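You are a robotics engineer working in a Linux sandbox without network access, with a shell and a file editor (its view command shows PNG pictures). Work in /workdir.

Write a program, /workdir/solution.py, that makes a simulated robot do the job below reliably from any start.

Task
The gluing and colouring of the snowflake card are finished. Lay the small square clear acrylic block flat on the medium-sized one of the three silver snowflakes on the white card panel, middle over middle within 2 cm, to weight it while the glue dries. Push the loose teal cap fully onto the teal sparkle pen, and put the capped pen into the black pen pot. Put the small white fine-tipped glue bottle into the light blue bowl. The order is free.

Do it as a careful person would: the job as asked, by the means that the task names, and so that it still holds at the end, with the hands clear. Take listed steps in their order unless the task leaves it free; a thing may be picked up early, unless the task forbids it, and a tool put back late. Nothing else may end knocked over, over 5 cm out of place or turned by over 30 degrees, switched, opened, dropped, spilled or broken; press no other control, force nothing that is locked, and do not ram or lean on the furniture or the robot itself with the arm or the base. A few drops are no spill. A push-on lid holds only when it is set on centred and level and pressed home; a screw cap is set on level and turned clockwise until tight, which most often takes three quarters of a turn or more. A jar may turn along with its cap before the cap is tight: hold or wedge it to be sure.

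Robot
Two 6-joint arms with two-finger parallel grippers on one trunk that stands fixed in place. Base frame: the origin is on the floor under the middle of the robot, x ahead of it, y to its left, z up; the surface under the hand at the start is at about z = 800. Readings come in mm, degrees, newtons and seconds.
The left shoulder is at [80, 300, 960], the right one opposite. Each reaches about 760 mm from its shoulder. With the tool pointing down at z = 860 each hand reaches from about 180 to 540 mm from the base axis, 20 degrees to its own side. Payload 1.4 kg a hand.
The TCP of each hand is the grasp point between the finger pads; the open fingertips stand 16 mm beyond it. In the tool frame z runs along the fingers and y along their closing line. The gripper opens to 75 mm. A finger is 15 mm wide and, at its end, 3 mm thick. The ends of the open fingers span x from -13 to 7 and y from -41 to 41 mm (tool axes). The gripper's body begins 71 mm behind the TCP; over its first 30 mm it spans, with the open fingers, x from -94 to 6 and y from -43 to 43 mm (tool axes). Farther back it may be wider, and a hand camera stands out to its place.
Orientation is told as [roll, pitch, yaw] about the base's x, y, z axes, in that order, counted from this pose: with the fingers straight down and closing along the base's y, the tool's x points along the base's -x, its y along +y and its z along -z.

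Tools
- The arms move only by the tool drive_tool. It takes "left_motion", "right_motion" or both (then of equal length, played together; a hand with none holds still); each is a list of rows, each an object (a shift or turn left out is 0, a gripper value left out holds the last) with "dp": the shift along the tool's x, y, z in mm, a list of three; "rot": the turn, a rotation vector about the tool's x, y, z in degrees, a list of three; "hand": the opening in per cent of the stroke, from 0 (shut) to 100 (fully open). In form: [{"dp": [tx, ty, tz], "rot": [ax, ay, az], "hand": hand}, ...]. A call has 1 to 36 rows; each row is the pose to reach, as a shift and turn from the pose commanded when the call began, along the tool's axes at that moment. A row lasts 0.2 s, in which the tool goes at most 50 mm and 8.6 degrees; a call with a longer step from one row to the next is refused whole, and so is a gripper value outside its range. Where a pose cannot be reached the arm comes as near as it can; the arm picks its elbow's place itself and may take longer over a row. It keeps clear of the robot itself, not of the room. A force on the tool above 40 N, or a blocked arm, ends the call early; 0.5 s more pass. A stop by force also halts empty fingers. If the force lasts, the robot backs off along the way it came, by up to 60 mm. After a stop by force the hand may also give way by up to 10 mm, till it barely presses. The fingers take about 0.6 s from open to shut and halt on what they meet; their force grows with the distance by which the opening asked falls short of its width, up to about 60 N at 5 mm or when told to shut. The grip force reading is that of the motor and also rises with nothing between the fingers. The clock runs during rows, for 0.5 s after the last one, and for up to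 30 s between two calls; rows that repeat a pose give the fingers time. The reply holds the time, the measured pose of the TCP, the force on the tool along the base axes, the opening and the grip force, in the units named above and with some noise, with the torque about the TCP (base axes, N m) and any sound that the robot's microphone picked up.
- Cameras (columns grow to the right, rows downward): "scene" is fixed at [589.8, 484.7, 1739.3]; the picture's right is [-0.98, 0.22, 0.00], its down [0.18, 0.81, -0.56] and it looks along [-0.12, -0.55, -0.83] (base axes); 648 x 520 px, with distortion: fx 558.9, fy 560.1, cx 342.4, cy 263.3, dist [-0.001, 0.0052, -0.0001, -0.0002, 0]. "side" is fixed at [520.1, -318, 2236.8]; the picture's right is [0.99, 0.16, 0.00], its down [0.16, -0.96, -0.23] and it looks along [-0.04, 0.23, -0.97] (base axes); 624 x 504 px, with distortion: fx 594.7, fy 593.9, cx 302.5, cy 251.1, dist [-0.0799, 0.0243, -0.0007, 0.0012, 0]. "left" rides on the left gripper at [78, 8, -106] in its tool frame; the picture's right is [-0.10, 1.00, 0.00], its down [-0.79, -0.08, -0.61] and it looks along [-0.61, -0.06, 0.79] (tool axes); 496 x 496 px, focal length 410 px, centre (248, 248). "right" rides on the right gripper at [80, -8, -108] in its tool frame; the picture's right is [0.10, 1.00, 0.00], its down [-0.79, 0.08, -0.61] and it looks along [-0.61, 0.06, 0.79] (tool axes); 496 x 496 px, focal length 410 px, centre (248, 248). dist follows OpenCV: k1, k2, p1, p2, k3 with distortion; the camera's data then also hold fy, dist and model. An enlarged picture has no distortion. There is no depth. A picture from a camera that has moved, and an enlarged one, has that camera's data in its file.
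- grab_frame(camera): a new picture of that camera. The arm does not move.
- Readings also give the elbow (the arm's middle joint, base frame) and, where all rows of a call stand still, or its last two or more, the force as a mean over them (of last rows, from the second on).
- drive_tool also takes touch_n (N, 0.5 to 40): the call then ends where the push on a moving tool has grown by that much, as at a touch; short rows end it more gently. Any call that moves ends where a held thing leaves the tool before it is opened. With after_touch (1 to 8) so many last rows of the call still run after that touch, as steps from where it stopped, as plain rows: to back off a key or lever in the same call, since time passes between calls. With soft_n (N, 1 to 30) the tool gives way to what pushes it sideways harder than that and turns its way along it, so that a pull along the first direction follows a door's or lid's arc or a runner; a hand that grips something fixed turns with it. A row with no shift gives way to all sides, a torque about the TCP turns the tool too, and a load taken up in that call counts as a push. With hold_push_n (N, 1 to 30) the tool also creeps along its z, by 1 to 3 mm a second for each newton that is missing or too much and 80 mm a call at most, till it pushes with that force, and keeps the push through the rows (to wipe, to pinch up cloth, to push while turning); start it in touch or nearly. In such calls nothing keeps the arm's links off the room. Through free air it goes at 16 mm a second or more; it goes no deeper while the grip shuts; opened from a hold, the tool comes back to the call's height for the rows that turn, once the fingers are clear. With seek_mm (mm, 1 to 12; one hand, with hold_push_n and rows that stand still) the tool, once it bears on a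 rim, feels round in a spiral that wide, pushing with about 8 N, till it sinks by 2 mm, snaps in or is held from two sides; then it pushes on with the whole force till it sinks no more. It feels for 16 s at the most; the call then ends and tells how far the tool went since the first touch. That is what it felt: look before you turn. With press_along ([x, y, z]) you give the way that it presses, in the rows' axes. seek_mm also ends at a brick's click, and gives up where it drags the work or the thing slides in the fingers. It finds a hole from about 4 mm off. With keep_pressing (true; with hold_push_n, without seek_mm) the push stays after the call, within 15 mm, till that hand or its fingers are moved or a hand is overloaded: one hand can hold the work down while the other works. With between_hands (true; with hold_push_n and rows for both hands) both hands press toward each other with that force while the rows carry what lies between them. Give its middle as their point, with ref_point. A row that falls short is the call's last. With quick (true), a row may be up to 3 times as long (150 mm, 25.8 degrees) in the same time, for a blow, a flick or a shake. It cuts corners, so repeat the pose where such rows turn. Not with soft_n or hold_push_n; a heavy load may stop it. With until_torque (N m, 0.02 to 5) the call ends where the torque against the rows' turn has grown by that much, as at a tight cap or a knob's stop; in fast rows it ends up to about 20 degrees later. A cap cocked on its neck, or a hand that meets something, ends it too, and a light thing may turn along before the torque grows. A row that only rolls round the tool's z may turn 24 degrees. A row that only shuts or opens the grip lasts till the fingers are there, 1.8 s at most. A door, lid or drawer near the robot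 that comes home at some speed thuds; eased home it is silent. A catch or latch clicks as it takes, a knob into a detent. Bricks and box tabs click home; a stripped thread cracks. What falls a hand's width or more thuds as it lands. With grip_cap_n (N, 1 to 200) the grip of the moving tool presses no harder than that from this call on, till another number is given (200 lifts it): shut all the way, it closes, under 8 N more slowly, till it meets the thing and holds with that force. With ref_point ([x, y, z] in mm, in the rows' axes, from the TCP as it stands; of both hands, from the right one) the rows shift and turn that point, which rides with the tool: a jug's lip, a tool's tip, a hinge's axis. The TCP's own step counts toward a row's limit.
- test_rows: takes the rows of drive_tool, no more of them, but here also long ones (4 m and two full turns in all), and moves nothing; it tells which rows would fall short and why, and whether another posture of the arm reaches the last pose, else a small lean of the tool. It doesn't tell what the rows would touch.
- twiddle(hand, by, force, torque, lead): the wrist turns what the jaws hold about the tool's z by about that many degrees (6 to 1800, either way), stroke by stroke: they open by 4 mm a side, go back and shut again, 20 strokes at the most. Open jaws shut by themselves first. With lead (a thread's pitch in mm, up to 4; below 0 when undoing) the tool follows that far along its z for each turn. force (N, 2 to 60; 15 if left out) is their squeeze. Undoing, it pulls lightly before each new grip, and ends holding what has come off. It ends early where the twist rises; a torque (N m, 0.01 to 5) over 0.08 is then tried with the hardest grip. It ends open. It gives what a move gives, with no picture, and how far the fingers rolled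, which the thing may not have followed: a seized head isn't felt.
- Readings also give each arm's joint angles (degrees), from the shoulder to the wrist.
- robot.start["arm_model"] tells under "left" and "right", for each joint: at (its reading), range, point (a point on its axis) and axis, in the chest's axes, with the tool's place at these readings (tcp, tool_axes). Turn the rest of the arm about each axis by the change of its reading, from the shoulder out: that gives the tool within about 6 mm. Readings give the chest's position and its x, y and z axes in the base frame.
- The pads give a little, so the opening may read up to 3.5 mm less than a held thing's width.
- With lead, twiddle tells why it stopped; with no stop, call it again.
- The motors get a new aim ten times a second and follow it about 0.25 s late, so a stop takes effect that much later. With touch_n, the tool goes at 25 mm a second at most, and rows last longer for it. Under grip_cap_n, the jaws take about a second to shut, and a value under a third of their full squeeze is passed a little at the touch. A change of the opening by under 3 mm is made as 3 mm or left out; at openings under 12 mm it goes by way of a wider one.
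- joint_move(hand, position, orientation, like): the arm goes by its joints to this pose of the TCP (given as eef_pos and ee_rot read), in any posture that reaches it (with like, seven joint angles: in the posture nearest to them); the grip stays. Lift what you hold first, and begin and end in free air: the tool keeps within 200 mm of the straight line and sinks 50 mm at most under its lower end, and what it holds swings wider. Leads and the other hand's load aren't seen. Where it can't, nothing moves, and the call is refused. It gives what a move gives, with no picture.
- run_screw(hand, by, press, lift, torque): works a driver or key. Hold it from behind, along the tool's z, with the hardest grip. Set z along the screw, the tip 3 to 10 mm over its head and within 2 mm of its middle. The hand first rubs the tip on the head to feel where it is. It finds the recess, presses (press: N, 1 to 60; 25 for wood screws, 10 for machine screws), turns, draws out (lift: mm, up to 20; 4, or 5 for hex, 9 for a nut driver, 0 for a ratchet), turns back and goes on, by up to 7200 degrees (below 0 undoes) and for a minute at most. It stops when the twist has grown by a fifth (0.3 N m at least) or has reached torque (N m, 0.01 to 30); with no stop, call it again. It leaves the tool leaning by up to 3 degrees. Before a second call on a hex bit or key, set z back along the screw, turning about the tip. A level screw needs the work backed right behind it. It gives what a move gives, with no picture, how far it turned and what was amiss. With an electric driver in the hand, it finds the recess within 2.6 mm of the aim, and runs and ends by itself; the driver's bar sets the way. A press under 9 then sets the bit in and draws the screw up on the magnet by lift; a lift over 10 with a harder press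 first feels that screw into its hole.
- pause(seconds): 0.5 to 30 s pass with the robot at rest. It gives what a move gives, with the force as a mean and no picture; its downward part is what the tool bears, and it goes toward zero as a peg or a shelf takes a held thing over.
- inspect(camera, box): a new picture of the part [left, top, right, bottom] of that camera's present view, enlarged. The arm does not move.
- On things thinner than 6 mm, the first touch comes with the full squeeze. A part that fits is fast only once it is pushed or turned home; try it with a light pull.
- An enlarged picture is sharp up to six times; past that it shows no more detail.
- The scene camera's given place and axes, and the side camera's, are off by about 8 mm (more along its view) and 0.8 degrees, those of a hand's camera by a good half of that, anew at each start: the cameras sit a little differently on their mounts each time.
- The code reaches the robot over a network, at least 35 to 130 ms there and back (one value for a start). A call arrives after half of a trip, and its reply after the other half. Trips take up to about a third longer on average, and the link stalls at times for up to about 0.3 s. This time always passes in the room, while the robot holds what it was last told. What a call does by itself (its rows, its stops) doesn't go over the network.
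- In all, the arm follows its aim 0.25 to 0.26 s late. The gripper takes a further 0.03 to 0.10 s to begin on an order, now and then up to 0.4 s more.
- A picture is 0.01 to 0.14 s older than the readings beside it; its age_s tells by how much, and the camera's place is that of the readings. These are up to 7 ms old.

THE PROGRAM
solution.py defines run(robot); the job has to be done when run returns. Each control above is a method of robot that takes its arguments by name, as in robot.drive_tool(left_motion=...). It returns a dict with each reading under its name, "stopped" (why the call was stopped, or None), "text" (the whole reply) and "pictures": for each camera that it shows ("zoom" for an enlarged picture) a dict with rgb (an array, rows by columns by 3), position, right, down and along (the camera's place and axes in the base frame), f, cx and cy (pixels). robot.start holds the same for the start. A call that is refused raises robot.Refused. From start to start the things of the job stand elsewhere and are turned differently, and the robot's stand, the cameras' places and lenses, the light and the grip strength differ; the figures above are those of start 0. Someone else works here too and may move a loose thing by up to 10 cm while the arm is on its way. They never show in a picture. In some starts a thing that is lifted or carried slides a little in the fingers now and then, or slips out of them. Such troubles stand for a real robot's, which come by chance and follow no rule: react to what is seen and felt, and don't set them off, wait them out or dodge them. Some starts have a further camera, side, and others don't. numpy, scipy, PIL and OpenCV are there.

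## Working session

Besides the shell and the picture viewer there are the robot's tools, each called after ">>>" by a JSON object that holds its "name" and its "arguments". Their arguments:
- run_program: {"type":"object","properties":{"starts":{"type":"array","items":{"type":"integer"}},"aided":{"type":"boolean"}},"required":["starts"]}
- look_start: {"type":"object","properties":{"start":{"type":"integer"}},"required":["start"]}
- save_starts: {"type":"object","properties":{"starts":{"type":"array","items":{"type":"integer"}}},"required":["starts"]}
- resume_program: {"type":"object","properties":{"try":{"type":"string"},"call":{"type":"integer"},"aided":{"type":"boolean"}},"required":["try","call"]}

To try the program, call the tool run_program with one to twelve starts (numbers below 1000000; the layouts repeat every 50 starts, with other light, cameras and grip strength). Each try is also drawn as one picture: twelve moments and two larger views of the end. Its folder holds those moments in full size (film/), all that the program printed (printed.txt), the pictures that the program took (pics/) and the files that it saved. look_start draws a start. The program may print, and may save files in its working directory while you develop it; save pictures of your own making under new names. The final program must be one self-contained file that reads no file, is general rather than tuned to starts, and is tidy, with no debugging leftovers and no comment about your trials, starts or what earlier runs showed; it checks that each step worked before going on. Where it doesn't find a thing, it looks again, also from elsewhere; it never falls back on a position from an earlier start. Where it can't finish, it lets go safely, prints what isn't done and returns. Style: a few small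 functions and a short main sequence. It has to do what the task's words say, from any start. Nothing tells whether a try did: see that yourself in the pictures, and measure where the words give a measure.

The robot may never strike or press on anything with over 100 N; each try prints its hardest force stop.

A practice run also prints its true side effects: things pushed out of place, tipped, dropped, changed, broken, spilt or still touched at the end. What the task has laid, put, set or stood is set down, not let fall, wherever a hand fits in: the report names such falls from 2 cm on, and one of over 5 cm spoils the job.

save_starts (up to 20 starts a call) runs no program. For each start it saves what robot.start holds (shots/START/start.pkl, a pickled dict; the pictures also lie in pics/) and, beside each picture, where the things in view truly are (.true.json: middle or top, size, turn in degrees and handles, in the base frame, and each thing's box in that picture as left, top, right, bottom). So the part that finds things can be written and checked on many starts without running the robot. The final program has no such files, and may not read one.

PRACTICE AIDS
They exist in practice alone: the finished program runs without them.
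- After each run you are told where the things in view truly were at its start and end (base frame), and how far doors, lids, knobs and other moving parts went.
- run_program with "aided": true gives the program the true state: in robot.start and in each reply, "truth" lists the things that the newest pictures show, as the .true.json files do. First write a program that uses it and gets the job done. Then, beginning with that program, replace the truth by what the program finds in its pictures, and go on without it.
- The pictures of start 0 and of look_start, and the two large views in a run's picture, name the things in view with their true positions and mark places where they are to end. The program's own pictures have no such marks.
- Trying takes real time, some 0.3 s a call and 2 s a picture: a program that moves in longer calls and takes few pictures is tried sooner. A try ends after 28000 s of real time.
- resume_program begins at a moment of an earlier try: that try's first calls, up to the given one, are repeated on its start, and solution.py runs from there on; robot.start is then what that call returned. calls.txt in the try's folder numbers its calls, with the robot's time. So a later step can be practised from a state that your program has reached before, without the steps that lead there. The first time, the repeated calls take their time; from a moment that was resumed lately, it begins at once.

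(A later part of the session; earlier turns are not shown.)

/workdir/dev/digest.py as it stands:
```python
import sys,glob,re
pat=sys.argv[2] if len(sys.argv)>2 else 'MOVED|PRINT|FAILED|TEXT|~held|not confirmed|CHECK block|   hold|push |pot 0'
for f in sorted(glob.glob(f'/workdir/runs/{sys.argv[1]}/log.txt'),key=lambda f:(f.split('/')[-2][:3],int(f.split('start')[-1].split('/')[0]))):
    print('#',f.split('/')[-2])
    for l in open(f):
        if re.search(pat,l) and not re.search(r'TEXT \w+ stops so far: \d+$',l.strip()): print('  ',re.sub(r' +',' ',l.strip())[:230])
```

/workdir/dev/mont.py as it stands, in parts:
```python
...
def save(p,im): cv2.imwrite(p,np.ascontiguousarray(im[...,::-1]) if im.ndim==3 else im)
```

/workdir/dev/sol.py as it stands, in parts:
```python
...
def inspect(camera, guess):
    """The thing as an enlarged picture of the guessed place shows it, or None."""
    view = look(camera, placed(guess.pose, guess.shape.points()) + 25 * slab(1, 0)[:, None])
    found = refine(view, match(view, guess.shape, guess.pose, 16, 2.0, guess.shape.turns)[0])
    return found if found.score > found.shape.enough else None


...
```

>>> {"name": "run_program", "arguments": {"starts": [226,227,228,229,230,231,232,233,234,235,236,237], "aided": true}}

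```text
start 226: the program ran to its end; ended at 394 s after 287 calls; force stops 0; side effects: none; picture: runs/073_start226/film.png
truly, at the start (base frame, mm): small acrylic block middle [553.0, -57.0, 805.0], turned 41.0 degrees; medium silver snowflake middle [727.0, 3.0, 804.0], turned -88.0 degrees; teal sparkle pen middle [495.0, 99.0, 806.0], turned -90.0 degrees; pen pot middle [450.0, 349.0, 849.0], turned -19.0 degrees; fine-tip glue bottle middle [575.0, -120.0, 812.0], turned -90.0 degrees; blue sorting bowl middle [409.0, -240.0, 821.0], turned 96.0 degrees; pencil middle [426.0, 328.0, 889.0], turned 43.0 degrees; marker pen middle [435.0, 357.0, 871.0], turned 87.0 degrees; pen middle [456.0, 321.0, 875.0], turned 101.0 degrees; pen middle [446.0, 377.0, 875.0], turned -83.0 degrees; pen middle [476.0, 339.0, 875.0], turned 163.0 degrees; pencil middle [474.0, 370.0, 889.0], turned -138.0 degrees; silver sparkle pen middle [664.0, -368.0, 806.0], turned 95.0 degrees; glue nozzle middle [615.0, -120.0, 812.0], turned -90.0 degrees; silver pen cap middle [669.0, -424.0, 806.0], turned 95.0 degrees; teal pen cap middle [560.0, 130.0, 820.0], turned -90.0 degrees
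truly, at the end (base frame, mm): small acrylic block middle [721.0, 5.0, 809.0], turned 66.0 degrees; medium silver snowflake middle [727.0, 2.0, 804.0], turned -88.0 degrees; teal sparkle pen middle [456.0, 349.0, 873.0], turned -31.0 degrees; pen pot middle [450.0, 349.0, 849.0], turned -19.0 degrees; fine-tip glue bottle middle [410.0, -241.0, 827.0], turned -40.0 degrees; blue sorting bowl middle [409.0, -240.0, 821.0], turned 96.0 degrees; teal pen cap middle [456.0, 349.0, 929.0], turned -69.0 degrees; pencil middle [426.0, 328.0, 889.0], turned 43.0 degrees; pen middle [446.0, 377.0, 875.0], turned -83.0 degrees; marker pen middle [435.0, 357.0, 871.0], turned 87.0 degrees; pen middle [456.0, 321.0, 875.0], turned 101.0 degrees; pencil middle [474.0, 370.0, 889.0], turned -138.0 degrees; pen middle [476.0, 339.0, 875.0], turned 163.0 degrees; glue nozzle middle [434.0, -212.0, 839.0], turned -40.0 degrees

start 227: the program ran to its end; ended at 517 s after 378 calls; force stops 0; side effects: none; picture: runs/073_start227/film.png
truly, at the start (base frame, mm): small acrylic block middle [526.0, -43.0, 805.0], turned -57.0 degrees; medium silver snowflake middle [677.0, 3.0, 804.0], turned -88.0 degrees; teal sparkle pen middle [445.0, 99.0, 806.0], turned -90.0 degrees; pen pot middle [473.0, 250.0, 849.0], turned 161.0 degrees; fine-tip glue bottle middle [525.0, -120.0, 812.0], turned -90.0 degrees; blue sorting bowl middle [455.0, -279.0, 821.0], turned 68.0 degrees; pen middle [447.0, 260.0, 875.0], turned -17.0 degrees; pencil middle [449.0, 229.0, 889.0], turned 42.0 degrees; pen middle [466.0, 278.0, 875.0], turned -79.0 degrees; pen middle [478.0, 222.0, 875.0], turned 97.0 degrees; marker pen middle [488.0, 243.0, 871.0], turned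 -92.0 degrees; pencil middle [497.0, 271.0, 889.0], turned -137.0 degrees; silver sparkle pen middle [614.0, -368.0, 806.0], turned 95.0 degrees; glue nozzle middle [565.0, -120.0, 812.0], turned -90.0 degrees; silver pen cap middle [619.0, -424.0, 806.0], turned 95.0 degrees; red stopper pin middle [648.0, -245.0, 802.0], turned -165.0 degrees
truly, at the end (base frame, mm): small acrylic block middle [675.0, 6.0, 809.0], turned -25.0 degrees; medium silver snowflake middle [677.0, 3.0, 804.0], turned -88.0 degrees; teal sparkle pen middle [469.0, 252.0, 874.0], turned -24.0 degrees; pen pot middle [465.0, 250.0, 849.0], turned 161.0 degrees; fine-tip glue bottle middle [457.0, -280.0, 828.0], turned -90.0 degrees; blue sorting bowl middle [455.0, -279.0, 821.0], turned 68.0 degrees; teal pen cap middle [469.0, 253.0, 929.0], turned -124.0 degrees; pencil middle [442.0, 241.0, 882.0], turned 0.0 degrees; pen middle [438.0, 254.0, 874.0], turned 56.0 degrees; pen middle [443.0, 264.0, 872.0], turned 16.0 degrees; pencil middle [457.0, 269.0, 877.0], turned -24.0 degrees; pen middle [454.0, 229.0, 870.0], turned 5.0 degrees; marker pen middle [468.0, 237.0, 870.0], turned 12.0 degrees; glue nozzle middle [495.0, -280.0, 840.0], turned -90.0 degrees; silver sparkle pen middle [614.0, -368.0, 806.0], turned 95.0 degrees; large acrylic block middle [605.0, 275.0, 806.0], turned -82.0 degrees

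start 228: the program ran to its end; ended at 453 s after 298 calls; force stops 0; side effects: none; picture: runs/073_start228/film.png
truly, at the start (base frame, mm): small acrylic block middle [544.0, 129.0, 805.0], turned -174.0 degrees; medium silver snowflake middle [727.0, 103.0, 804.0], turned -88.0 degrees; teal sparkle pen middle [495.0, 199.0, 806.0], turned -90.0 degrees; pen pot middle [442.0, 415.0, 849.0], turned 162.0 degrees; fine-tip glue bottle middle [575.0, -20.0, 812.0], turned -90.0 degrees; blue sorting bowl middle [485.0, -275.0, 821.0], turned 14.0 degrees; pencil middle [418.0, 393.0, 889.0], turned 43.0 degrees; pen middle [447.0, 387.0, 875.0], turned 98.0 degrees; marker pen middle [457.0, 408.0, 871.0], turned -92.0 degrees; pen middle [416.0, 425.0, 875.0], turned -16.0 degrees; pen middle [435.0, 443.0, 875.0], turned -78.0 degrees; pencil middle [465.0, 437.0, 889.0], turned -136.0 degrees; teal pen cap middle [560.0, 230.0, 820.0], turned -90.0 degrees; large acrylic block middle [655.0, 375.0, 806.0], turned -82.0 degrees; silver sparkle pen middle [664.0, -268.0, 806.0], turned 95.0 degrees; silver pen cap middle [669.0, -324.0, 806.0], turned 95.0 degrees
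truly, at the end (base frame, mm): small acrylic block middle [728.0, 101.0, 809.0], turned 164.0 degrees; medium silver snowflake middle [727.0, 103.0, 804.0], turned -88.0 degrees; teal sparkle pen middle [438.0, 416.0, 873.0], turned -6.0 degrees; pen pot middle [442.0, 415.0, 849.0], turned 162.0 degrees; fine-tip glue bottle middle [486.0, -275.0, 828.0], turned -60.0 degrees; blue sorting bowl middle [485.0, -275.0, 821.0], turned 14.0 degrees; teal pen cap middle [438.0, 416.0, 929.0], turned -69.0 degrees; pencil middle [418.0, 393.0, 889.0], turned 43.0 degrees; pen middle [416.0, 425.0, 875.0], turned -16.0 degrees; pen middle [447.0, 387.0, 875.0], turned 98.0 degrees; pen middle [435.0, 443.0, 875.0], turned -78.0 degrees; pencil middle [465.0, 437.0, 889.0], turned -136.0 degrees; marker pen middle [457.0, 408.0, 871.0], turned -91.0 degrees; glue nozzle middle [519.0, -256.0, 839.0], turned -60.0 degrees

start 229: the program ran to its end; ended at 463 s after 327 calls; force stops 0; side effects: none; picture: runs/073_start229/film.png
truly, at the start (base frame, mm): small acrylic block middle [521.0, -43.0, 805.0], turned -5.0 degrees; medium silver snowflake middle [727.0, 3.0, 804.0], turned -88.0 degrees; teal sparkle pen middle [495.0, 99.0, 806.0], turned -90.0 degrees; pen pot middle [446.0, 286.0, 849.0], turned 162.0 degrees; fine-tip glue bottle middle [575.0, -120.0, 812.0], turned -90.0 degrees; blue sorting bowl middle [443.0, -253.0, 821.0], turned -157.0 degrees; pen middle [420.0, 296.0, 875.0], turned -16.0 degrees; pencil middle [422.0, 265.0, 889.0], turned 43.0 degrees; pen middle [439.0, 314.0, 875.0], turned -78.0 degrees; pen middle [451.0, 258.0, 875.0], turned 98.0 degrees; marker pen middle [461.0, 279.0, 871.0], turned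 -92.0 degrees; pencil middle [470.0, 308.0, 889.0], turned -136.0 degrees; silver sparkle pen middle [664.0, -368.0, 806.0], turned 95.0 degrees; glue nozzle middle [615.0, -120.0, 812.0], turned -90.0 degrees; silver pen cap middle [669.0, -424.0, 806.0], turned 95.0 degrees; teal pen cap middle [560.0, 130.0, 820.0], turned -90.0 degrees
truly, at the end (base frame, mm): small acrylic block middle [726.0, 1.0, 809.0], turned 65.0 degrees; medium silver snowflake middle [727.0, 3.0, 804.0], turned -88.0 degrees; teal sparkle pen middle [446.0, 288.0, 873.0], turned -90.0 degrees; pen pot middle [446.0, 286.0, 849.0], turned 162.0 degrees; fine-tip glue bottle middle [446.0, -251.0, 828.0], turned -49.0 degrees; blue sorting bowl middle [443.0, -253.0, 821.0], turned -158.0 degrees; teal pen cap middle [446.0, 288.0, 929.0], turned -103.0 degrees; pencil middle [422.0, 265.0, 889.0], turned 43.0 degrees; pen middle [420.0, 296.0, 875.0], turned -16.0 degrees; pen middle [439.0, 314.0, 875.0], turned -78.0 degrees; pencil middle [470.0, 308.0, 889.0], turned -136.0 degrees; pen middle [451.0, 258.0, 875.0], turned 98.0 degrees; marker pen middle [461.0, 279.0, 871.0], turned -92.0 degrees; glue nozzle middle [474.0, -226.0, 840.0], turned -49.0 degrees

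start 230: the program ran to its end; ended at 412 s after 298 calls; force stops 0; side effects: none; picture: runs/073_start230/film.png
truly, at the start (base frame, mm): small acrylic block middle [442.0, -58.0, 805.0], turned 5.0 degrees; medium silver snowflake middle [677.0, -47.0, 804.0], turned -88.0 degrees; teal sparkle pen middle [445.0, 49.0, 806.0], turned -90.0 degrees; pen pot middle [398.0, 298.0, 849.0], turned -87.0 degrees; fine-tip glue bottle middle [525.0, -170.0, 812.0], turned -90.0 degrees; blue sorting bowl middle [450.0, -348.0, 821.0], turned 49.0 degrees; pencil middle [427.0, 284.0, 889.0], turned 154.0 degrees; pen middle [422.0, 313.0, 875.0], turned -151.0 degrees; marker pen middle [399.0, 315.0, 871.0], turned 20.0 degrees; pen middle [399.0, 270.0, 875.0], turned 95.0 degrees; pen middle [375.0, 281.0, 875.0], turned 33.0 degrees; pencil middle [369.0, 312.0, 889.0], turned -25.0 degrees; large acrylic block middle [605.0, 225.0, 806.0], turned -82.0 degrees; white background card middle [620.0, 350.0, 800.0], turned -94.0 degrees; glue nozzle middle [565.0, -170.0, 812.0], turned -90.0 degrees; teal pen cap middle [510.0, 80.0, 820.0], turned -90.0 degrees
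truly, at the end (base frame, mm): small acrylic block middle [680.0, -45.0, 809.0], turned 22.0 degrees; medium silver snowflake middle [677.0, -47.0, 804.0], turned -88.0 degrees; teal sparkle pen middle [402.0, 288.0, 873.0], turned -16.0 degrees; pen pot middle [398.0, 298.0, 849.0], turned -87.0 degrees; fine-tip glue bottle middle [451.0, -350.0, 827.0], turned -90.0 degrees; blue sorting bowl middle [450.0, -348.0, 821.0], turned 49.0 degrees; teal pen cap middle [402.0, 288.0, 929.0], turned -4.0 degrees; pencil middle [369.0, 312.0, 889.0], turned -25.0 degrees; pen middle [375.0, 281.0, 875.0], turned 33.0 degrees; pencil middle [427.0, 284.0, 889.0], turned 154.0 degrees; pen middle [399.0, 270.0, 875.0], turned 95.0 degrees; marker pen middle [399.0, 315.0, 871.0], turned 20.0 degrees; pen middle [422.0, 313.0, 875.0], turned -151.0 degrees; glue nozzle middle [489.0, -350.0, 839.0], turned -90.0 degrees; silver sparkle pen middle [614.0, -418.0, 806.0], turned 95.0 degrees; large acrylic block middle [605.0, 225.0, 806.0], turned -82.0 degrees

start 231: the program ran to its end; ended at 470 s after 329 calls; force stops 0; side effects: none; picture: runs/073_start231/film.png
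truly, at the start (base frame, mm): small acrylic block middle [400.0, 87.0, 805.0], turned -86.0 degrees; medium silver snowflake middle [677.0, 103.0, 804.0], turned -88.0 degrees; teal sparkle pen middle [445.0, 199.0, 806.0], turned -90.0 degrees; pen pot middle [443.0, 497.0, 849.0], turned -86.0 degrees; fine-tip glue bottle middle [525.0, -20.0, 812.0], turned -90.0 degrees; blue sorting bowl middle [468.0, -171.0, 821.0], turned -76.0 degrees; teal pen cap middle [510.0, 230.0, 820.0], turned -90.0 degrees; pen middle [444.0, 469.0, 875.0], turned 96.0 degrees; pen middle [420.0, 480.0, 875.0], turned 34.0 degrees; pencil middle [472.0, 483.0, 889.0], turned 155.0 degrees; pencil middle [414.0, 510.0, 889.0], turned -24.0 degrees; marker pen middle [444.0, 514.0, 871.0], turned 21.0 degrees; pen middle [467.0, 512.0, 875.0], turned -150.0 degrees; silver sparkle pen middle [614.0, -268.0, 806.0], turned 95.0 degrees; large acrylic block middle [605.0, 375.0, 806.0], turned -82.0 degrees; silver pen cap middle [619.0, -324.0, 806.0], turned 95.0 degrees
truly, at the end (base frame, mm): small acrylic block middle [679.0, 101.0, 809.0], turned 162.0 degrees; medium silver snowflake middle [677.0, 103.0, 804.0], turned -88.0 degrees; teal sparkle pen middle [446.0, 493.0, 873.0], turned 43.0 degrees; pen pot middle [443.0, 497.0, 849.0], turned -86.0 degrees; fine-tip glue bottle middle [468.0, -172.0, 827.0], turned -89.0 degrees; blue sorting bowl middle [468.0, -171.0, 821.0], turned -76.0 degrees; teal pen cap middle [446.0, 493.0, 929.0], turned 57.0 degrees; pen middle [420.0, 480.0, 875.0], turned 34.0 degrees; pencil middle [414.0, 510.0, 889.0], turned -24.0 degrees; pen middle [444.0, 469.0, 875.0], turned 96.0 degrees; pencil middle [472.0, 483.0, 889.0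], turned 155.0 degrees; marker pen middle [444.0, 514.0, 871.0], turned 21.0 degrees; pen middle [467.0, 512.0, 875.0], turned -150.0 degrees; glue nozzle middle [506.0, -172.0, 839.0], turned -89.0 degrees; large acrylic block middle [605.0, 375.0, 806.0], turned -82.0 degrees; medium snowflake die middle [595.0, -425.0, 800.0], turned -90.0 degrees

start 232: the program ran to its end; ended at 426 s after 305 calls; force stops 0; side effects: none; picture: runs/073_start232/film.png
truly, at the start (base frame, mm): small acrylic block middle [468.0, -52.0, 805.0], turned 95.0 degrees; medium silver snowflake middle [727.0, 3.0, 804.0], turned -88.0 degrees; teal sparkle pen middle [495.0, 99.0, 806.0], turned -90.0 degrees; pen pot middle [508.0, 311.0, 849.0], turned -89.0 degrees; fine-tip glue bottle middle [575.0, -120.0, 812.0], turned -90.0 degrees; blue sorting bowl middle [473.0, -324.0, 821.0], turned 3.0 degrees; pencil middle [480.0, 326.0, 889.0], turned -27.0 degrees; pen middle [484.0, 295.0, 875.0], turned 31.0 degrees; pen middle [508.0, 283.0, 875.0], turned 93.0 degrees; marker pen middle [510.0, 328.0, 871.0], turned 18.0 degrees; pen middle [532.0, 325.0, 875.0], turned -153.0 degrees; pencil middle [536.0, 296.0, 889.0], turned 152.0 degrees; silver sparkle pen middle [664.0, -368.0, 806.0], turned 95.0 degrees; glue nozzle middle [615.0, -120.0, 812.0], turned -90.0 degrees; silver pen cap middle [669.0, -424.0, 806.0], turned 95.0 degrees; teal pen cap middle [560.0, 130.0, 820.0], turned -90.0 degrees
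truly, at the end (base frame, mm): small acrylic block middle [721.0, 5.0, 809.0], turned 66.0 degrees; medium silver snowflake middle [727.0, 3.0, 804.0], turned -88.0 degrees; teal sparkle pen middle [512.0, 303.0, 873.0], turned -1.0 degrees; pen pot middle [508.0, 311.0, 849.0], turned -89.0 degrees; fine-tip glue bottle middle [474.0, -325.0, 828.0], turned -89.0 degrees; blue sorting bowl middle [473.0, -324.0, 821.0], turned 3.0 degrees; pencil middle [480.0, 326.0, 889.0], turned -27.0 degrees; teal pen cap middle [512.0, 303.0, 929.0], turned -51.0 degrees; pen middle [484.0, 295.0, 875.0], turned 31.0 degrees; pen middle [508.0, 283.0, 875.0], turned 93.0 degrees; marker pen middle [510.0, 328.0, 871.0], turned 18.0 degrees; pencil middle [536.0, 296.0, 889.0], turned 152.0 degrees; pen middle [532.0, 325.0, 875.0], turned -153.0 degrees; glue nozzle middle [512.0, -324.0, 839.0], turned -89.0 degrees

start 233: the program ran to its end; ended at 607 s after 421 calls; force stops 0; side effects: none; picture: runs/073_start233/film.png
truly, at the start (base frame, mm): small acrylic block middle [584.0, -53.0, 805.0], turned -15.0 degrees; medium silver snowflake middle [727.0, 3.0, 804.0], turned -88.0 degrees; teal sparkle pen middle [495.0, 99.0, 806.0], turned -90.0 degrees; pen pot middle [520.0, 251.0, 849.0], turned 130.0 degrees; fine-tip glue bottle middle [575.0, -120.0, 812.0], turned -90.0 degrees; blue sorting bowl middle [541.0, -339.0, 821.0], turned 139.0 degrees; pencil middle [489.0, 245.0, 889.0], turned 11.0 degrees; pen middle [502.0, 273.0, 875.0], turned -48.0 degrees; pen middle [510.0, 225.0, 875.0], turned 66.0 degrees; pen middle [528.0, 278.0, 875.0], turned -110.0 degrees; marker pen middle [529.0, 237.0, 871.0], turned -123.0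 degrees; pencil middle [551.0, 257.0, 889.0], turned -168.0 degrees; silver sparkle pen middle [664.0, -368.0, 806.0], turned 95.0 degrees; glue nozzle middle [615.0, -120.0, 812.0], turned -90.0 degrees; teal pen cap middle [560.0, 130.0, 820.0], turned -90.0 degrees; silver pen cap middle [669.0, -424.0, 806.0], turned 95.0 degrees
truly, at the end (base frame, mm): small acrylic block middle [727.0, 4.0, 809.0], turned -114.0 degrees; medium silver snowflake middle [727.0, 2.0, 804.0], turned -88.0 degrees; teal sparkle pen middle [521.0, 254.0, 873.0], turned -40.0 degrees; pen pot middle [520.0, 251.0, 849.0], turned 130.0 degrees; fine-tip glue bottle middle [544.0, -338.0, 828.0], turned -90.0 degrees; blue sorting bowl middle [541.0, -339.0, 821.0], turned 139.0 degrees; teal pen cap middle [521.0, 254.0, 929.0], turned -167.0 degrees; pencil middle [489.0, 245.0, 889.0], turned 11.0 degrees; pen middle [502.0, 273.0, 875.0], turned -48.0 degrees; pen middle [528.0, 278.0, 875.0], turned -110.0 degrees; pen middle [510.0, 225.0, 875.0], turned 66.0 degrees; pencil middle [551.0, 257.0, 889.0], turned -168.0 degrees; marker pen middle [529.0, 237.0, 871.0], turned -123.0 degrees; glue nozzle middle [582.0, -338.0, 840.0], turned -90.0 degrees

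start 234: the program ran to its end; ended at 500 s after 330 calls; force stops 0; side effects: none; picture: runs/073_start234/film.png
truly, at the start (base frame, mm): small acrylic block middle [469.0, -6.0, 805.0], turned -131.0 degrees; medium silver snowflake middle [627.0, 53.0, 804.0], turned -88.0 degrees; teal sparkle pen middle [395.0, 149.0, 806.0], turned -90.0 degrees; pen pot middle [393.0, 289.0, 849.0], turned 154.0 degrees; fine-tip glue bottle middle [475.0, -70.0, 812.0], turned -90.0 degrees; blue sorting bowl middle [441.0, -226.0, 821.0], turned -95.0 degrees; pencil middle [419.0, 307.0, 889.0], turned -144.0 degrees; large acrylic block middle [555.0, 325.0, 806.0], turned -82.0 degrees; marker pen middle [407.0, 280.0, 871.0], turned -99.0 degrees; pen middle [390.0, 318.0, 875.0], turned -86.0 degrees; pen middle [394.0, 261.0, 875.0], turned 90.0 degrees; pen middle [368.0, 302.0, 875.0], turned -24.0 degrees; teal pen cap middle [460.0, 180.0, 820.0], turned -90.0 degrees; pencil middle [367.0, 271.0, 889.0], turned 35.0 degrees; cream note card middle [655.0, 325.0, 800.0], turned -87.0 degrees; white background card middle [570.0, 450.0, 800.0], turned -94.0 degrees
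truly, at the end (base frame, mm): small acrylic block middle [628.0, 52.0, 809.0], turned -114.0 degrees; medium silver snowflake middle [627.0, 53.0, 804.0], turned -88.0 degrees; teal sparkle pen middle [394.0, 292.0, 873.0], turned -56.0 degrees; pen pot middle [393.0, 289.0, 849.0], turned 154.0 degrees; fine-tip glue bottle middle [440.0, -226.0, 827.0], turned -90.0 degrees; blue sorting bowl middle [441.0, -226.0, 821.0], turned -95.0 degrees; teal pen cap middle [394.0, 292.0, 929.0], turned 179.0 degrees; pencil middle [367.0, 271.0, 889.0], turned 35.0 degrees; pen middle [368.0, 302.0, 875.0], turned -24.0 degrees; pen middle [390.0, 318.0, 875.0], turned -86.0 degrees; pencil middle [419.0, 307.0, 889.0], turned -144.0 degrees; pen middle [394.0, 261.0, 875.0], turned 90.0 degrees; marker pen middle [407.0, 280.0, 871.0], turned -99.0 degrees; glue nozzle middle [478.0, -226.0, 839.0], turned -90.0 degrees; large acrylic block middle [555.0, 325.0, 806.0], turned -82.0 degrees; silver sparkle pen middle [564.0, -318.0, 806.0], turned 95.0 degrees

start 235: the program ran to its end; ended at 425 s after 292 calls; force stops 0; side effects: none; picture: runs/073_start235/film.png
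truly, at the start (base frame, mm): small acrylic block middle [475.0, 0.0, 805.0], turned 60.0 degrees; medium silver snowflake middle [727.0, 53.0, 804.0], turned -88.0 degrees; teal sparkle pen middle [495.0, 149.0, 806.0], turned -90.0 degrees; pen pot middle [493.0, 300.0, 849.0], turned -169.0 degrees; fine-tip glue bottle middle [575.0, -70.0, 812.0], turned -90.0 degrees; blue sorting bowl middle [516.0, -286.0, 821.0], turned -44.0 degrees; pen middle [465.0, 296.0, 875.0], turned 13.0 degrees; pen middle [473.0, 321.0, 875.0], turned -49.0 degrees; pencil middle [483.0, 270.0, 889.0], turned 72.0 degrees; pencil middle [503.0, 330.0, 889.0], turned -107.0 degrees; marker pen middle [510.0, 301.0, 871.0], turned -63.0 degrees; pen middle [511.0, 278.0, 875.0], turned 127.0 degrees; silver sparkle pen middle [664.0, -318.0, 806.0], turned 95.0 degrees; teal pen cap middle [560.0, 180.0, 820.0], turned -90.0 degrees; silver pen cap middle [669.0, -374.0, 806.0], turned 95.0 degrees; gold sparkle pen middle [701.0, -322.0, 806.0], turned 98.0 degrees
truly, at the end (base frame, mm): small acrylic block middle [726.0, 52.0, 809.0], turned 69.0 degrees; medium silver snowflake middle [727.0, 53.0, 804.0], turned -88.0 degrees; teal sparkle pen middle [491.0, 302.0, 873.0], turned -4.0 degrees; pen pot middle [493.0, 300.0, 849.0], turned -169.0 degrees; fine-tip glue bottle middle [519.0, -287.0, 828.0], turned -90.0 degrees; blue sorting bowl middle [516.0, -286.0, 821.0], turned -44.0 degrees; teal pen cap middle [491.0, 302.0, 929.0], turned -132.0 degrees; pen middle [465.0, 296.0, 875.0], turned 13.0 degrees; pen middle [473.0, 321.0, 875.0], turned -49.0 degrees; pencil middle [483.0, 270.0, 889.0], turned 72.0 degrees; pencil middle [503.0, 330.0, 889.0],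 turned -107.0 degrees; pen middle [511.0, 278.0, 875.0], turned 127.0 degrees; marker pen middle [510.0, 301.0, 871.0], turned -63.0 degrees; glue nozzle middle [557.0, -287.0, 840.0], turned -90.0 degrees

start 236: the program ran to its end; ended at 449 s after 296 calls; force stops 0; side effects: none; picture: runs/073_start236/film.png
truly, at the start (base frame, mm): small acrylic block middle [511.0, -67.0, 805.0], turned -3.0 degrees; medium silver snowflake middle [727.0, 3.0, 804.0], turned -88.0 degrees; teal sparkle pen middle [495.0, 99.0, 806.0], turned -90.0 degrees; pen pot middle [459.0, 303.0, 849.0], turned 176.0 degrees; fine-tip glue bottle middle [575.0, -120.0, 812.0], turned -90.0 degrees; blue sorting bowl middle [413.0, -255.0, 821.0], turned 165.0 degrees; pen middle [431.0, 306.0, 875.0], turned -2.0 degrees; pencil middle [441.0, 276.0, 889.0], turned 57.0 degrees; pen middle [445.0, 328.0, 875.0], turned -64.0 degrees; pen middle [471.0, 277.0, 875.0], turned 112.0 degrees; marker pen middle [475.0, 300.0, 871.0], turned -77.0 degrees; pencil middle [476.0, 330.0, 889.0], turned -122.0 degrees; silver sparkle pen middle [664.0, -368.0, 806.0], turned 95.0 degrees; glue nozzle middle [615.0, -120.0, 812.0], turned -90.0 degrees; teal pen cap middle [560.0, 130.0, 820.0], turned -90.0 degrees; silver pen cap middle [669.0, -424.0, 806.0], turned 95.0 degrees
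truly, at the end (base frame, mm): small acrylic block middle [724.0, 1.0, 809.0], turned -19.0 degrees; medium silver snowflake middle [731.0, 1.0, 804.0], turned -84.0 degrees; teal sparkle pen middle [455.0, 304.0, 873.0], turned -69.0 degrees; pen pot middle [459.0, 303.0, 849.0], turned 176.0 degrees; fine-tip glue bottle middle [415.0, -255.0, 828.0], turned -40.0 degrees; blue sorting bowl middle [413.0, -255.0, 821.0], turned 165.0 degrees; teal pen cap middle [455.0, 304.0, 929.0], turned -96.0 degrees; pen middle [431.0, 306.0, 875.0], turned -2.0 degrees; pencil middle [441.0, 276.0, 889.0], turned 57.0 degrees; pen middle [445.0, 328.0, 875.0], turned -64.0 degrees; pencil middle [476.0, 330.0, 889.0], turned -122.0 degrees; pen middle [471.0, 277.0, 875.0], turned 112.0 degrees; marker pen middle [475.0, 300.0, 871.0], turned -77.0 degrees; glue nozzle middle [440.0, -226.0, 840.0], turned -40.0 degrees

start 237: the program ran to its end; ended at 408 s after 291 calls; force stops 0; side effects: none; picture: runs/073_start237/film.png
truly, at the start (base frame, mm): small acrylic block middle [465.0, -12.0, 805.0], turned 15.0 degrees; medium silver snowflake middle [727.0, 3.0, 804.0], turned -88.0 degrees; teal sparkle pen middle [495.0, 99.0, 806.0], turned -90.0 degrees; pen pot middle [430.0, 299.0, 849.0], turned -129.0 degrees; fine-tip glue bottle middle [575.0, -120.0, 812.0], turned -90.0 degrees; blue sorting bowl middle [459.0, -268.0, 821.0], turned 54.0 degrees; pen middle [401.0, 302.0, 875.0], turned -9.0 degrees; pen middle [412.0, 278.0, 875.0], turned 53.0 degrees; pencil middle [418.0, 329.0, 889.0], turned -67.0 degrees; marker pen middle [442.0, 311.0, 871.0], turned -22.0 degrees; pencil middle [442.0, 269.0, 889.0], turned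 112.0 degrees; pen middle [458.0, 294.0, 875.0], turned 167.0 degrees; silver sparkle pen middle [664.0, -368.0, 806.0], turned 95.0 degrees; glue nozzle middle [615.0, -120.0, 812.0], turned -90.0 degrees; silver pen cap middle [669.0, -424.0, 806.0], turned 95.0 degrees; teal pen cap middle [560.0, 130.0, 820.0], turned -90.0 degrees
truly, at the end (base frame, mm): small acrylic block middle [722.0, 2.0, 809.0], turned 25.0 degrees; medium silver snowflake middle [727.0, 3.0, 804.0], turned -88.0 degrees; teal sparkle pen middle [433.0, 298.0, 873.0], turned 11.0 degrees; pen pot middle [430.0, 299.0, 849.0], turned -129.0 degrees; fine-tip glue bottle middle [464.0, -269.0, 828.0], turned -89.0 degrees; blue sorting bowl middle [459.0, -268.0, 821.0], turned 54.0 degrees; teal pen cap middle [433.0, 298.0, 929.0], turned -48.0 degrees; pencil middle [418.0, 329.0, 889.0], turned -67.0 degrees; pen middle [401.0, 302.0, 874.0], turned -9.0 degrees; pen middle [412.0, 278.0, 875.0], turned 53.0 degrees; pencil middle [442.0, 269.0, 889.0], turned 112.0 degrees; marker pen middle [443.0, 311.0, 871.0], turned -22.0 degrees; pen middle [458.0, 294.0, 875.0], turned 167.0 degrees; glue nozzle middle [502.0, -269.0, 841.0], turned -89.0 degrees
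```

```bash
cd /workdir; python3 dev/digest.py '073*' 'MOVED|PRINT|CRASH|TEXT|CHECK block|CHECK low' | grep -v "joint 4 at its end"; cut -c1-250 runs/073_start227/log.txt | sed -n 1,120p
```

```text
# 073_start226
   CHECK low 11.7 true (12.0, 8)
   CHECK block 0.35 seen [-6.7 2.1 5. ] true [-6. 3. 5.]
   394s PRINT Done.
# 073_start227
   243s PRINT Setback: the pen had to be moved first.
   416s PRINT Setback: the pen is held up in the pot.
   ~MOVED pen pot [473. 250. 849.] -> [465. 250. 849.] yaw 161.0 tilt 0 between 398s and 426s
   ~MOVED marker pen [488. 243. 871.] -> [467. 238. 870.] yaw 8.0 tilt 88 between 398s and 426s
   CHECK low 6.3 true (6.0, 2)
   CHECK block 0.38 seen [ 2.4 -3.8 5. ] true [-2. 3. 5.]
   517s PRINT Done.
# 073_start228
   CHECK low 8.7 true (8.0, 4)
   CHECK block 0.45 seen [ 0.3 -2.2 5. ] true [ 1. -2. 5.]
   453s PRINT Done.
# 073_start229
   CHECK low 8.8 true (8.0, 6)
   CHECK block 0.42 seen [-1.6 -1.4 5. ] true [-1. -2. 5.]
   462s PRINT Done.
# 073_start230
   CHECK low 7.8 true (8.0, 1)
   CHECK block 0.27 seen [ 5.4 -1.1 5. ] true [3. 2. 5.]
   412s PRINT Done.
# 073_start231
   405s PRINT Setback: the block had slid in the fingers.
   CHECK low 8.3 true (10.0, 0)
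   CHECK block 0.5 seen [ 1.5 -1.1 5. ] true [ 2. -2. 5.]
   470s PRINT Done.
# 073_start232
   CHECK low 9.7 true (9.0, 8)
   CHECK block 0.44 seen [-6. 2.2 5. ] true [-6. 2. 5.]
   426s PRINT Done.
# 073_start233
   261s PRINT Setback: the pen had to be moved first.
   TEXT left stopped in row 11 (left hand): the held thing left the tool; the commanded pose is now the measured one
   467s PRINT Setback: left hand: stopped in row 11 (left hand): the held thing left the tool; the commanded pose is now the measured one.
   537s PRINT Setback: the block had to be laid flat first.
   CHECK low 7.4 true (6.0, 172)
   CHECK block 0.55 seen [-0.8 1.8 5. ] true [0. 2. 5.]
   607s PRINT Done.
# 073_start234
   251s PRINT Setback: the pen had to be moved first.
   CHECK low 7.8 true (8.0, 0)
   CHECK block 0.54 seen [ 2. -0.5 5. ] true [ 1. -1. 5.]
   500s PRINT Done.
# 073_start235
   CHECK low 9.3 true (9.0, 8)
   CHECK block 0.51 seen [-0.3 -1.1 5. ] true [-1. -1. 5.]
   424s PRINT Done.
# 073_start236
   CHECK low 9.8 true (10.0, 8)
   ~MOVED medium silver snowflake [727. 3. 804.] -> [731. 1. 804.] yaw -84.0 tilt 0 between 424s and 439s
   CHECK block 0.4 seen [-2.9 -1.1 5. ] true [-7. 0. 5.]
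   448s PRINT Done.
# 073_start237
   CHECK low 10.1 true (6.0, 8)
   CHECK block 0.57 seen [-4.9 -1.1 5. ] true [-5. -1. 5.]
   408s PRINT Done.
12s inspect scene pen pot@[473.  274.5 898. ]/0:0.57 -> pen pot@[473.5 273.5 898. ]/0:0.57 cpu0.2
12s inspect scene pen pot@[473.  274.5 898. ]/0:0.56 -> pen pot@[473.5 273.5 898. ]/0:0.57 cpu0.2
140s inspect scene pen pot@[473.5 273.5 898. ]/0:0.57 -> pen pot@[477.5 249.  898. ]/0:0.57 cpu0.2
140s inspect scene bowl@[ 460.4 -281.4  841. ]/0:0.64 -> bowl@[ 460.4 -280.9  841. ]/0:0.64 cpu0.1
140s inspect scene bowl@[ 460.9 -280.9  841. ]/0:0.64 -> bowl@[ 460.4 -280.9  841. ]/0:0.65 cpu0.1
140s inspect scene pen@[448.4  99.6 805.5]/90:0.44 -> pen@[448.4  99.6 805.5]/90:0.50 cpu0.6
140s inspect scene glue bottle@[ 524.9 -119.4  812. ]/-1:0.28 -> glue bottle@[ 524.9 -119.4  812. ]/-0:0.30 cpu0.3
140s inspect scene glue bottle@[ 624.7 -360.8  812. ]/98:0.23 ->  cpu0.3
140s inspect side glue bottle@[ 524.4 -118.9  812. ]/-1:0.49 -> glue bottle@[ 523.9 -118.9  812. ]/-0:0.49 cpu0.3
140s inspect side glue bottle@[ 524.4 -119.4  812. ]/0:0.47 -> glue bottle@[ 524.4 -119.4  812. ]/-0:0.49 cpu0.3
140s inspect scene block@[531.9 -48.1 805. ]/32:0.37 -> block@[529.9 -44.  805. ]/33:0.35 cpu0.1
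140s inspect scene block@[531.  -43.2 805. ]/33:0.29 -> block@[530.1 -43.7 805. ]/34:0.35 cpu0.1
140s inspect scene block@[ 597.9 -210.9  809. ]/0:0.27 -> block@[ 597.9 -210.4  809. ]/-1:0.25 cpu0.2
140s inspect scene cap@[513.9 129.6 820. ]/0:0.55 -> cap@[513.9 129.6 820. ]/0:0.58 cpu0.0
140s inspect scene cap@[502.9 150.9 805.3]/118:0.45 -> cap@[502.6 151.3 805.3]/118:0.50 cpu0.1
140s inspect scene cap@[516.4 123.6 820. ]/0:0.36 -> cap@[513.9 129.6 820. ]/0:0.56 cpu0.0
== get_ready 140s [-14. -32. 109.  62.  82. -11.] [-15. -27. 107.  64.  78. -10.]
  pen pot 0.57 [ 4.5 -1. ] 0
  bowl 0.65 [ 5.4 -1.9] 0
  pen 0.5 [3.4 0.6] 90
  glue bottle 0.49 [-1.1  1.1] 0
  block 0.35 [ 4.1 -0.7] 34
  cap 0.58 [ 3.9 -0.4] 0
  fixed ('scene', array([-3.8,  7. , -1.6, -0.4, -0.2,  0.1])) ('side', array([  1.3,   0.8, -10.1,   0.1,  -0.3,   0.2]))
CHECK glue scene False 0.02 bowl 0.65
CHECK glue side False 0.01 bowl 0.65
140s inspect scene bowl@[ 460.4 -280.9  841. ]/0:0.65 -> bowl@[ 460.4 -280.9  841. ]/0:0.66 cpu0.1
140s inspect scene glue bottle@[ 523.9 -118.9  812. ]/-0:0.49 -> glue bottle@[ 524.9 -119.4  812. ]/-1:0.29 cpu0.3
140s inspect side glue bottle@[ 523.9 -118.9  812. ]/-0:0.49 -> glue bottle@[ 524.4 -119.4  812. ]/0:0.53 cpu0.3
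140s best_grasp glue bottle@[ 524.4 -119.4  812. ]/0:0.53 -> right h0 p65 a0 cpu0.1
  confirm glue bottle 0.41 [-3.5 -0.5  0. ]
  grip right 23.5 13.8 [ 516.  -120.3  819.2] [1.5, 2.1, 1.2]
177s lift glue bottle@[ 524.4 -119.4  812. ]/0:0.53 right h0 p65 a0 -> right cpu0.4
  confirm bowl 0.32 [-6.  -1.5  0. ]
  confirm bowl 0.39 [-5.  -1.5  0. ]
CHECK glue right True 0.62 bowl 0.39
== put_glue_in_bowl 188s [-14. -32. 109.  62.  82. -11.] [  2.   9. 123.  12.  90.   3.]
193s inspect scene bowl@[ 460.4 -280.9  841. ]/0:0.66 -> bowl@[ 456.9 -278.4  841. ]/0:0.57 cpu0.1
CHECK glue scene True 0.11 bowl 0.57
193s inspect scene bowl@[ 456.9 -278.4  841. ]/0:0.57 -> bowl@[ 456.9 -278.4  841. ]/0:0.57 cpu0.1
CHECK glue side True 0.3 bowl 0.57
193s inspect scene pen@[448.4  99.6 805.5]/90:0.50 -> pen@[448.4  99.6 805.5]/90:0.50 cpu0.6
193s best_grasp pen@[448.4  99.6 805.5]/90:0.50 ->  cpu0.1
193s best_grasp pen@[448.4  99.6 805.5]/90:0.50 -> right h0 p50 a0.0 cpu2.5
  confirm pen 0.39 [-3.5  1.5  0. ]
  grip right 10.3 30.9 [445.1  95.  817.3] [-2.4, -2.4, 1.3]
216s lift pen@[448.4  99.6 805.5]/90:0.50 right h0 p50 a0.0 -> right cpu0.4
243s inspect scene pen@[397.9   6.1 805.5]/0:1.00 -> pen@[398.4   5.6 805.5]/90:0.43 cpu0.5
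243s inspect side pen@[397.9   6.1 805.5]/0:1.00 -> pen@[398.9   5.6 805.5]/90:0.66 cpu0.5
243s inspect scene pen@[398.9   5.1 805.5]/90:0.41 -> pen@[398.4   5.6 805.5]/90:0.43 cpu0.5
== set_down 243s [-14. -32. 109.  62.  82. -10.] [-14. -28. 107.  64.  79. -10.]
243s PRINT Setback: the pen had to be moved first.
252s inspect scene pen@[398.4   5.6 805.5]/90:0.43 -> pen@[398.4   5.6 805.5]/90:0.45 cpu0.5
252s best_grasp pen@[398.4   5.6 805.5]/90:0.45 -> left h180 p80 a-20 cpu0.1
  confirm pen 0.56 [-0.5 -0.5  0. ]
  grip left 10.5 28.2 [397.3  28.8 818. ] [-2.2, 1.7, 1.1]
272s lift pen@[398.4   5.6 805.5]/90:0.45 left h180 p80 a-20 -> left cpu0.5
  grip right 10.5 57.3 [ 388.3  -34.9 1034.2] [-1.9, -1.7, -0.7]
== pass_pen 304s [-12. -32. 108.  62.  84. -11.] [14.  8. 69. 67. 97. 12.]
304s inspect scene cap@[513.9 129.6 820. ]/0:0.58 -> cap@[513.9 129.6 820. ]/0:0.58 cpu0.0
304s best_grasp cap@[513.9 129.6 820. ]/0:0.58 -> left h30 p50 a0 cpu0.2
  confirm cap 0.59 [-1.5  2.   0. ]
  grip left 12.4 31.6 [506.1 128.8 837.7] [-1.5, 1.4, 0.6]
321s lift cap@[513.9 129.6 820. ]/0:0.58 left h30 p50 a0 -> left cpu0.6
  creep 17 70/2.0 68/4.3 66/3.4 63/1.7 59/1.6 55/0.5 51/1.3 47/1.8 43/0.1 38/1.4 34/1.5 30/1.4 25/0.5 21/0.3 16/0.5 12/1.1 8/0.7 ang [-1.4  2.6]
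  capfit 0.54/0.55:2 0.51/0.54:0 0.51/0.52:0 0.60/0.55:0 0.52:0 0.55:0 0.54:0 0.54:0 0.54:0 0.55:0 0.54:0 0.54:0
  push 10.0 ['stopped', 'text', 'time', 'chest position', 'chest axes', 'truth', 'pictures', 'arm_model', 'heard']
== cap_pen 376s [17. 40. 62. 66. 36. 66.] [-15. -28. 107.  64.  78. -10.]
385s inspect scene pen pot@[477.5 249.  898. ]/0:0.57 -> pen pot@[477.5 249.  898. ]/0:0.57 cpu0.2
   hold pen [0.33, 0.53] [ 1.  -1.9  4.7  0.   1.5  1.6]
   hold pen [0.32, 0.53] [-0.3  0.6 -0.   0.   1.  -0.3]
396s inspect scene pen pot@[477.5 249.  898. ]/0:0.57 -> pen pot@[477.5 249.  898. ]/0:0.57 cpu0.2
  pot 5 est butt [ -8.9   5.4 136.2] true butt [ -8.    0.  138.6] mid [ -8.   0. 208.]
  potmiss 1/-6 1/0 0/-0 1/0 1/-0 1/0 1/1 1/-1 1/3 1/5 10/19
416s PRINT Setback: the pen is held up in the pot.
   ~MOVED pen pot [473. 250. 849.] -> [465. 250. 849.] yaw 161.0 tilt 0 between 398s and 426s
   ~MOVED marker pen [488. 243. 871.] -> [467. 238. 870.] yaw 8.0 tilt 88 between 398s and 426s
426s inspect scene pen pot@[477.5 249.  898. ]/0:0.57 -> pen pot@[470.  249.5 898. ]/0:0.62 cpu0.2
   hold pen [0.3, 0.51] [-0.7 -1.7  2.5  0.   1.6  0.6]
   hold pen [0.33, 0.5] [ 0.3  0.4 -0.5  0.   0.2 -0. ]
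436s inspect scene pen pot@[470.  249.5 898. ]/0:0.62 -> pen pot@[470.  249.5 898. ]/0:0.62 cpu0.2
  pot 5 est butt [ -1.   11.1 136.3] true butt [  2.    8.  139.6] mid [  2.   8. 209.]
  pot 13 est butt [-0.3  4.4  7.3] true butt [ 5.2  0.8 10.6] mid [ 4.  2. 80.]
  potmiss 1/-6 1/-1 1/0 0/0 1/1 0/-1 0/0 1/0 0/-0 1/4 0/3 0/-1
454s inspect scene pen pot@[470.  249.5 898. ]/0:0.62 -> pen pot@[470.  249.5 898. ]/0:0.59 cpu0.2
  teal scene 508
== put_pen_in_pot 454s [-12. -32. 108.  62.  84. -12.] [-15. -28. 108.  64.  78. -10.]
  flake [0. 0. 0.] 0.111
454s inspect scene block@[530.1 -43.7 805. ]/34:0.35 -> block@[529.7 -44.  805. ]/33:0.36 cpu0.1
454s best_grasp block@[529.7 -44.  805. ]/33:0.36 -> left h270 p42 a0 cpu0.4
  confirm block 0.4 [ 1.5 -1.4  0. ]
  grip left 47.0 27.5 [527.7 -38.9 816.8] [-8.1, 4.4, 1.6]
478s lift block@[529.7 -44.  805. ]/33:0.36 left h270 p42 a0 -> left cpu0.5
  flake [0. 0. 0.] 0.115
CHECK slid False 0.63 (array([ 2.4, -0.7, -3.4]), 2)
CHECK low 6.3 true (6.0, 2)
  flake [ 51. -46.   0.] 0.032
  blockfit [ 2.4 -3.8  5. ] 0.38
  blockfit [ 2.4 -3.8  5. ] 0.37
  blockfit [ 2.4 -3.8  5. ] 0.38
CHECK block 0.38 seen [ 2.4 -3.8  5. ] true [-2.  3.  5.]
== lay_block_on_flake 517s [-13. -33. 109.  61.  83. -12.] [-15. -28. 108.  64.  78. -10.]
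517s PRINT Done.
```

```bash
cd /workdir; ls runs/073_start227 runs/073_start227/pics | head -30; ls runs/073_start227/pics | wc -l; grep -n -E " (39[0-9]|4[0-2][0-9])\.[0-9]" runs/073_start227/calls.txt | cut -c1-200 | head -50
```

```text
runs/073_start227:
calls.txt
film
film.png
keep.pkl
log.txt
pics
printed.txt
solution.py
state.pkl

runs/073_start227/pics:
000_left.json
000_left.png
000_right.json
000_right.png
000_scene.json
000_scene.png
000_side.json
000_side.png
007_scene.json
007_scene.png
008_zoom.json
008_zoom.png
009_zoom.json
009_zoom.png
010_zoom.json
010_zoom.png
011_zoom.json
011_zoom.png
308
273:273 391.5 s drive_tool
274:274 392.2 s drive_tool
275:275 392.3 s grab_frame
276:276 392.3 s inspect
277:277 394.2 s drive_tool
278:278 395.1 s drive_tool
279:279 396.3 s drive_tool
280:280 396.3 s grab_frame
281:281 396.4 s inspect
282:282 396.9 s inspect
283:283 398.0 s drive_tool
284:284 398.1 s grab_frame
285:285 399.2 s drive_tool
286:286 400.2 s drive_tool
287:287 401.3 s drive_tool
288:288 402.5 s drive_tool
289:289 403.4 s drive_tool
290:290 404.6 s drive_tool
291:291 405.7 s drive_tool
292:292 406.5 s drive_tool
293:293 407.5 s drive_tool
294:294 408.9 s drive_tool
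295:295 409.8 s drive_tool
296:296 410.8 s drive_tool
297:297 411.7 s drive_tool
298:298 412.5 s drive_tool
299:299 413.4 s drive_tool
300:300 414.4 s drive_tool
301:301 415.3 s drive_tool
302:302 416.3 s drive_tool
303:303 417.8 s pause
304:304 418.8 s drive_tool
305:305 422.0 s drive_tool
306:306 425.4 s drive_tool
307:307 426.1 s drive_tool
308:308 426.2 s inspect
309:309 426.4 s inspect
```

```bash
cd /workdir; cp solution.py dev/solution_spy_backup.py; cat > solution.py <<'E'
import numpy as np, json
from PIL import Image
def run(robot):
    out=[]
    for cam in ('scene','side'):
        r=robot.grab_frame(camera=cam);p=r['pictures'][cam]
        P=np.array([473,250,950.])-np.array(p['position']);d=P@np.array(p['along']);u=p['cx']+p['f']*(P@np.array(p['right']))/d;v=p['cy']+p['f']*(P@np.array(p['down']))/d
        h=62
        r=robot.inspect(camera=cam,box=[int(u-h*1.2),int(v-h),int(u+h*1.2),int(v+h)]);out.append(r['pictures']['zoom']['rgb'])
        for t in r['truth']:
            if 'pen' in t['name'] and cam=='side': print(t['name'],t['centre'],t.get('tilt'),t.get('size'),t.get('foot_top_z'))
    r=robot.grab_frame(camera='left');out.append(r['pictures']['left']['rgb'])
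    print(robot.start['left_eef_pos'],robot.start['left_ee_rot'],robot.start['left_force'])
    H=500
    Image.fromarray(np.hstack([np.array(Image.fromarray(o).resize((o.shape[1]*H//o.shape[0],H))) for o in out])).save('probe.png')
E
```

```text
(no output)
```

>>> {"name": "resume_program", "arguments": {"try": "073_start227", "call": 290, "aided": true}}

```text
start 227: the program ran to its end; ended at 405 s after 5 calls; force stops 0; side effects: pen teal/cap is still touched; picture: runs/074_start227/film.png
truly, at the start (base frame, mm): small acrylic block middle [526.0, -43.0, 805.0], turned -57.0 degrees; medium silver snowflake middle [677.0, 3.0, 804.0], turned -88.0 degrees; teal sparkle pen middle [445.0, 99.0, 806.0], turned -90.0 degrees; pen pot middle [473.0, 250.0, 849.0], turned 161.0 degrees; fine-tip glue bottle middle [525.0, -120.0, 812.0], turned -90.0 degrees; blue sorting bowl middle [455.0, -279.0, 821.0], turned 68.0 degrees; pen middle [447.0, 260.0, 875.0], turned -17.0 degrees; pencil middle [449.0, 229.0, 889.0], turned 42.0 degrees; pen middle [466.0, 278.0, 875.0], turned -79.0 degrees; pen middle [478.0, 222.0, 875.0], turned 97.0 degrees; marker pen middle [488.0, 243.0, 871.0], turned -92.0 degrees; pencil middle [497.0, 271.0, 889.0], turned -137.0 degrees; silver sparkle pen middle [614.0, -368.0, 806.0], turned 95.0 degrees; glue nozzle middle [565.0, -120.0, 812.0], turned -90.0 degrees; silver pen cap middle [619.0, -424.0, 806.0], turned 95.0 degrees; red stopper pin middle [648.0, -245.0, 802.0], turned -165.0 degrees
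truly, at the end (base frame, mm): small acrylic block middle [526.0, -43.0, 805.0], turned -57.0 degrees; medium silver snowflake middle [677.0, 3.0, 804.0], turned -88.0 degrees; teal sparkle pen middle [472.0, 248.0, 920.0], turned -38.0 degrees; pen pot middle [473.0, 250.0, 849.0], turned 161.0 degrees; fine-tip glue bottle middle [457.0, -280.0, 828.0], turned -90.0 degrees; blue sorting bowl middle [455.0, -279.0, 821.0], turned 68.0 degrees; teal pen cap middle [471.0, 249.0, 976.0], turned -139.0 degrees; pencil middle [449.0, 229.0, 889.0], turned 42.0 degrees; pencil middle [497.0, 271.0, 889.0], turned -137.0 degrees; pen middle [447.0, 260.0, 875.0], turned -17.0 degrees; pen middle [466.0, 278.0, 875.0], turned -79.0 degrees; pen middle [478.0, 222.0, 875.0], turned 97.0 degrees; marker pen middle [488.0, 243.0, 871.0], turned -92.0 degrees; large acrylic block middle [605.0, 275.0, 806.0], turned -82.0 degrees; white background card middle [620.0, 400.0, 800.0], turned -94.0 degrees; cream note card middle [705.0, 275.0, 800.0], turned -87.0 degrees
teal sparkle pen [472.0, 248.0, 920.0] 1 [11.0, 11.0, 139.0] [851.0, 990.0]
pen pot [473.0, 250.0, 849.0] 0 [80.0, 80.0, 98.0] [800.0, 898.0]
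teal pen cap [471.0, 249.0, 976.0] 1 [11.0, 11.0, 40.0] [956.0, 996.0]
pencil [449.0, 229.0, 889.0] 96 [172.0, 8.0, 8.0] [803.0, 975.0]
pencil [497.0, 271.0, 889.0] 83 [172.0, 8.0, 8.0] [803.0, 975.0]
pen [447.0, 260.0, 875.0] 97 [142.0, 12.0, 10.0] [803.0, 946.0]
pen [466.0, 278.0, 875.0] 83 [142.0, 12.0, 10.0] [803.0, 946.0]
pen [478.0, 222.0, 875.0] 91 [142.0, 12.0, 10.0] [803.0, 946.0]
marker pen [488.0, 243.0, 871.0] 90 [135.0, 20.0, 18.0] [804.0, 939.0]
[469.0, 249.9, 992.3] [4.6, -39.9, -24.2] [1.1, 0.0, 2.0]
```

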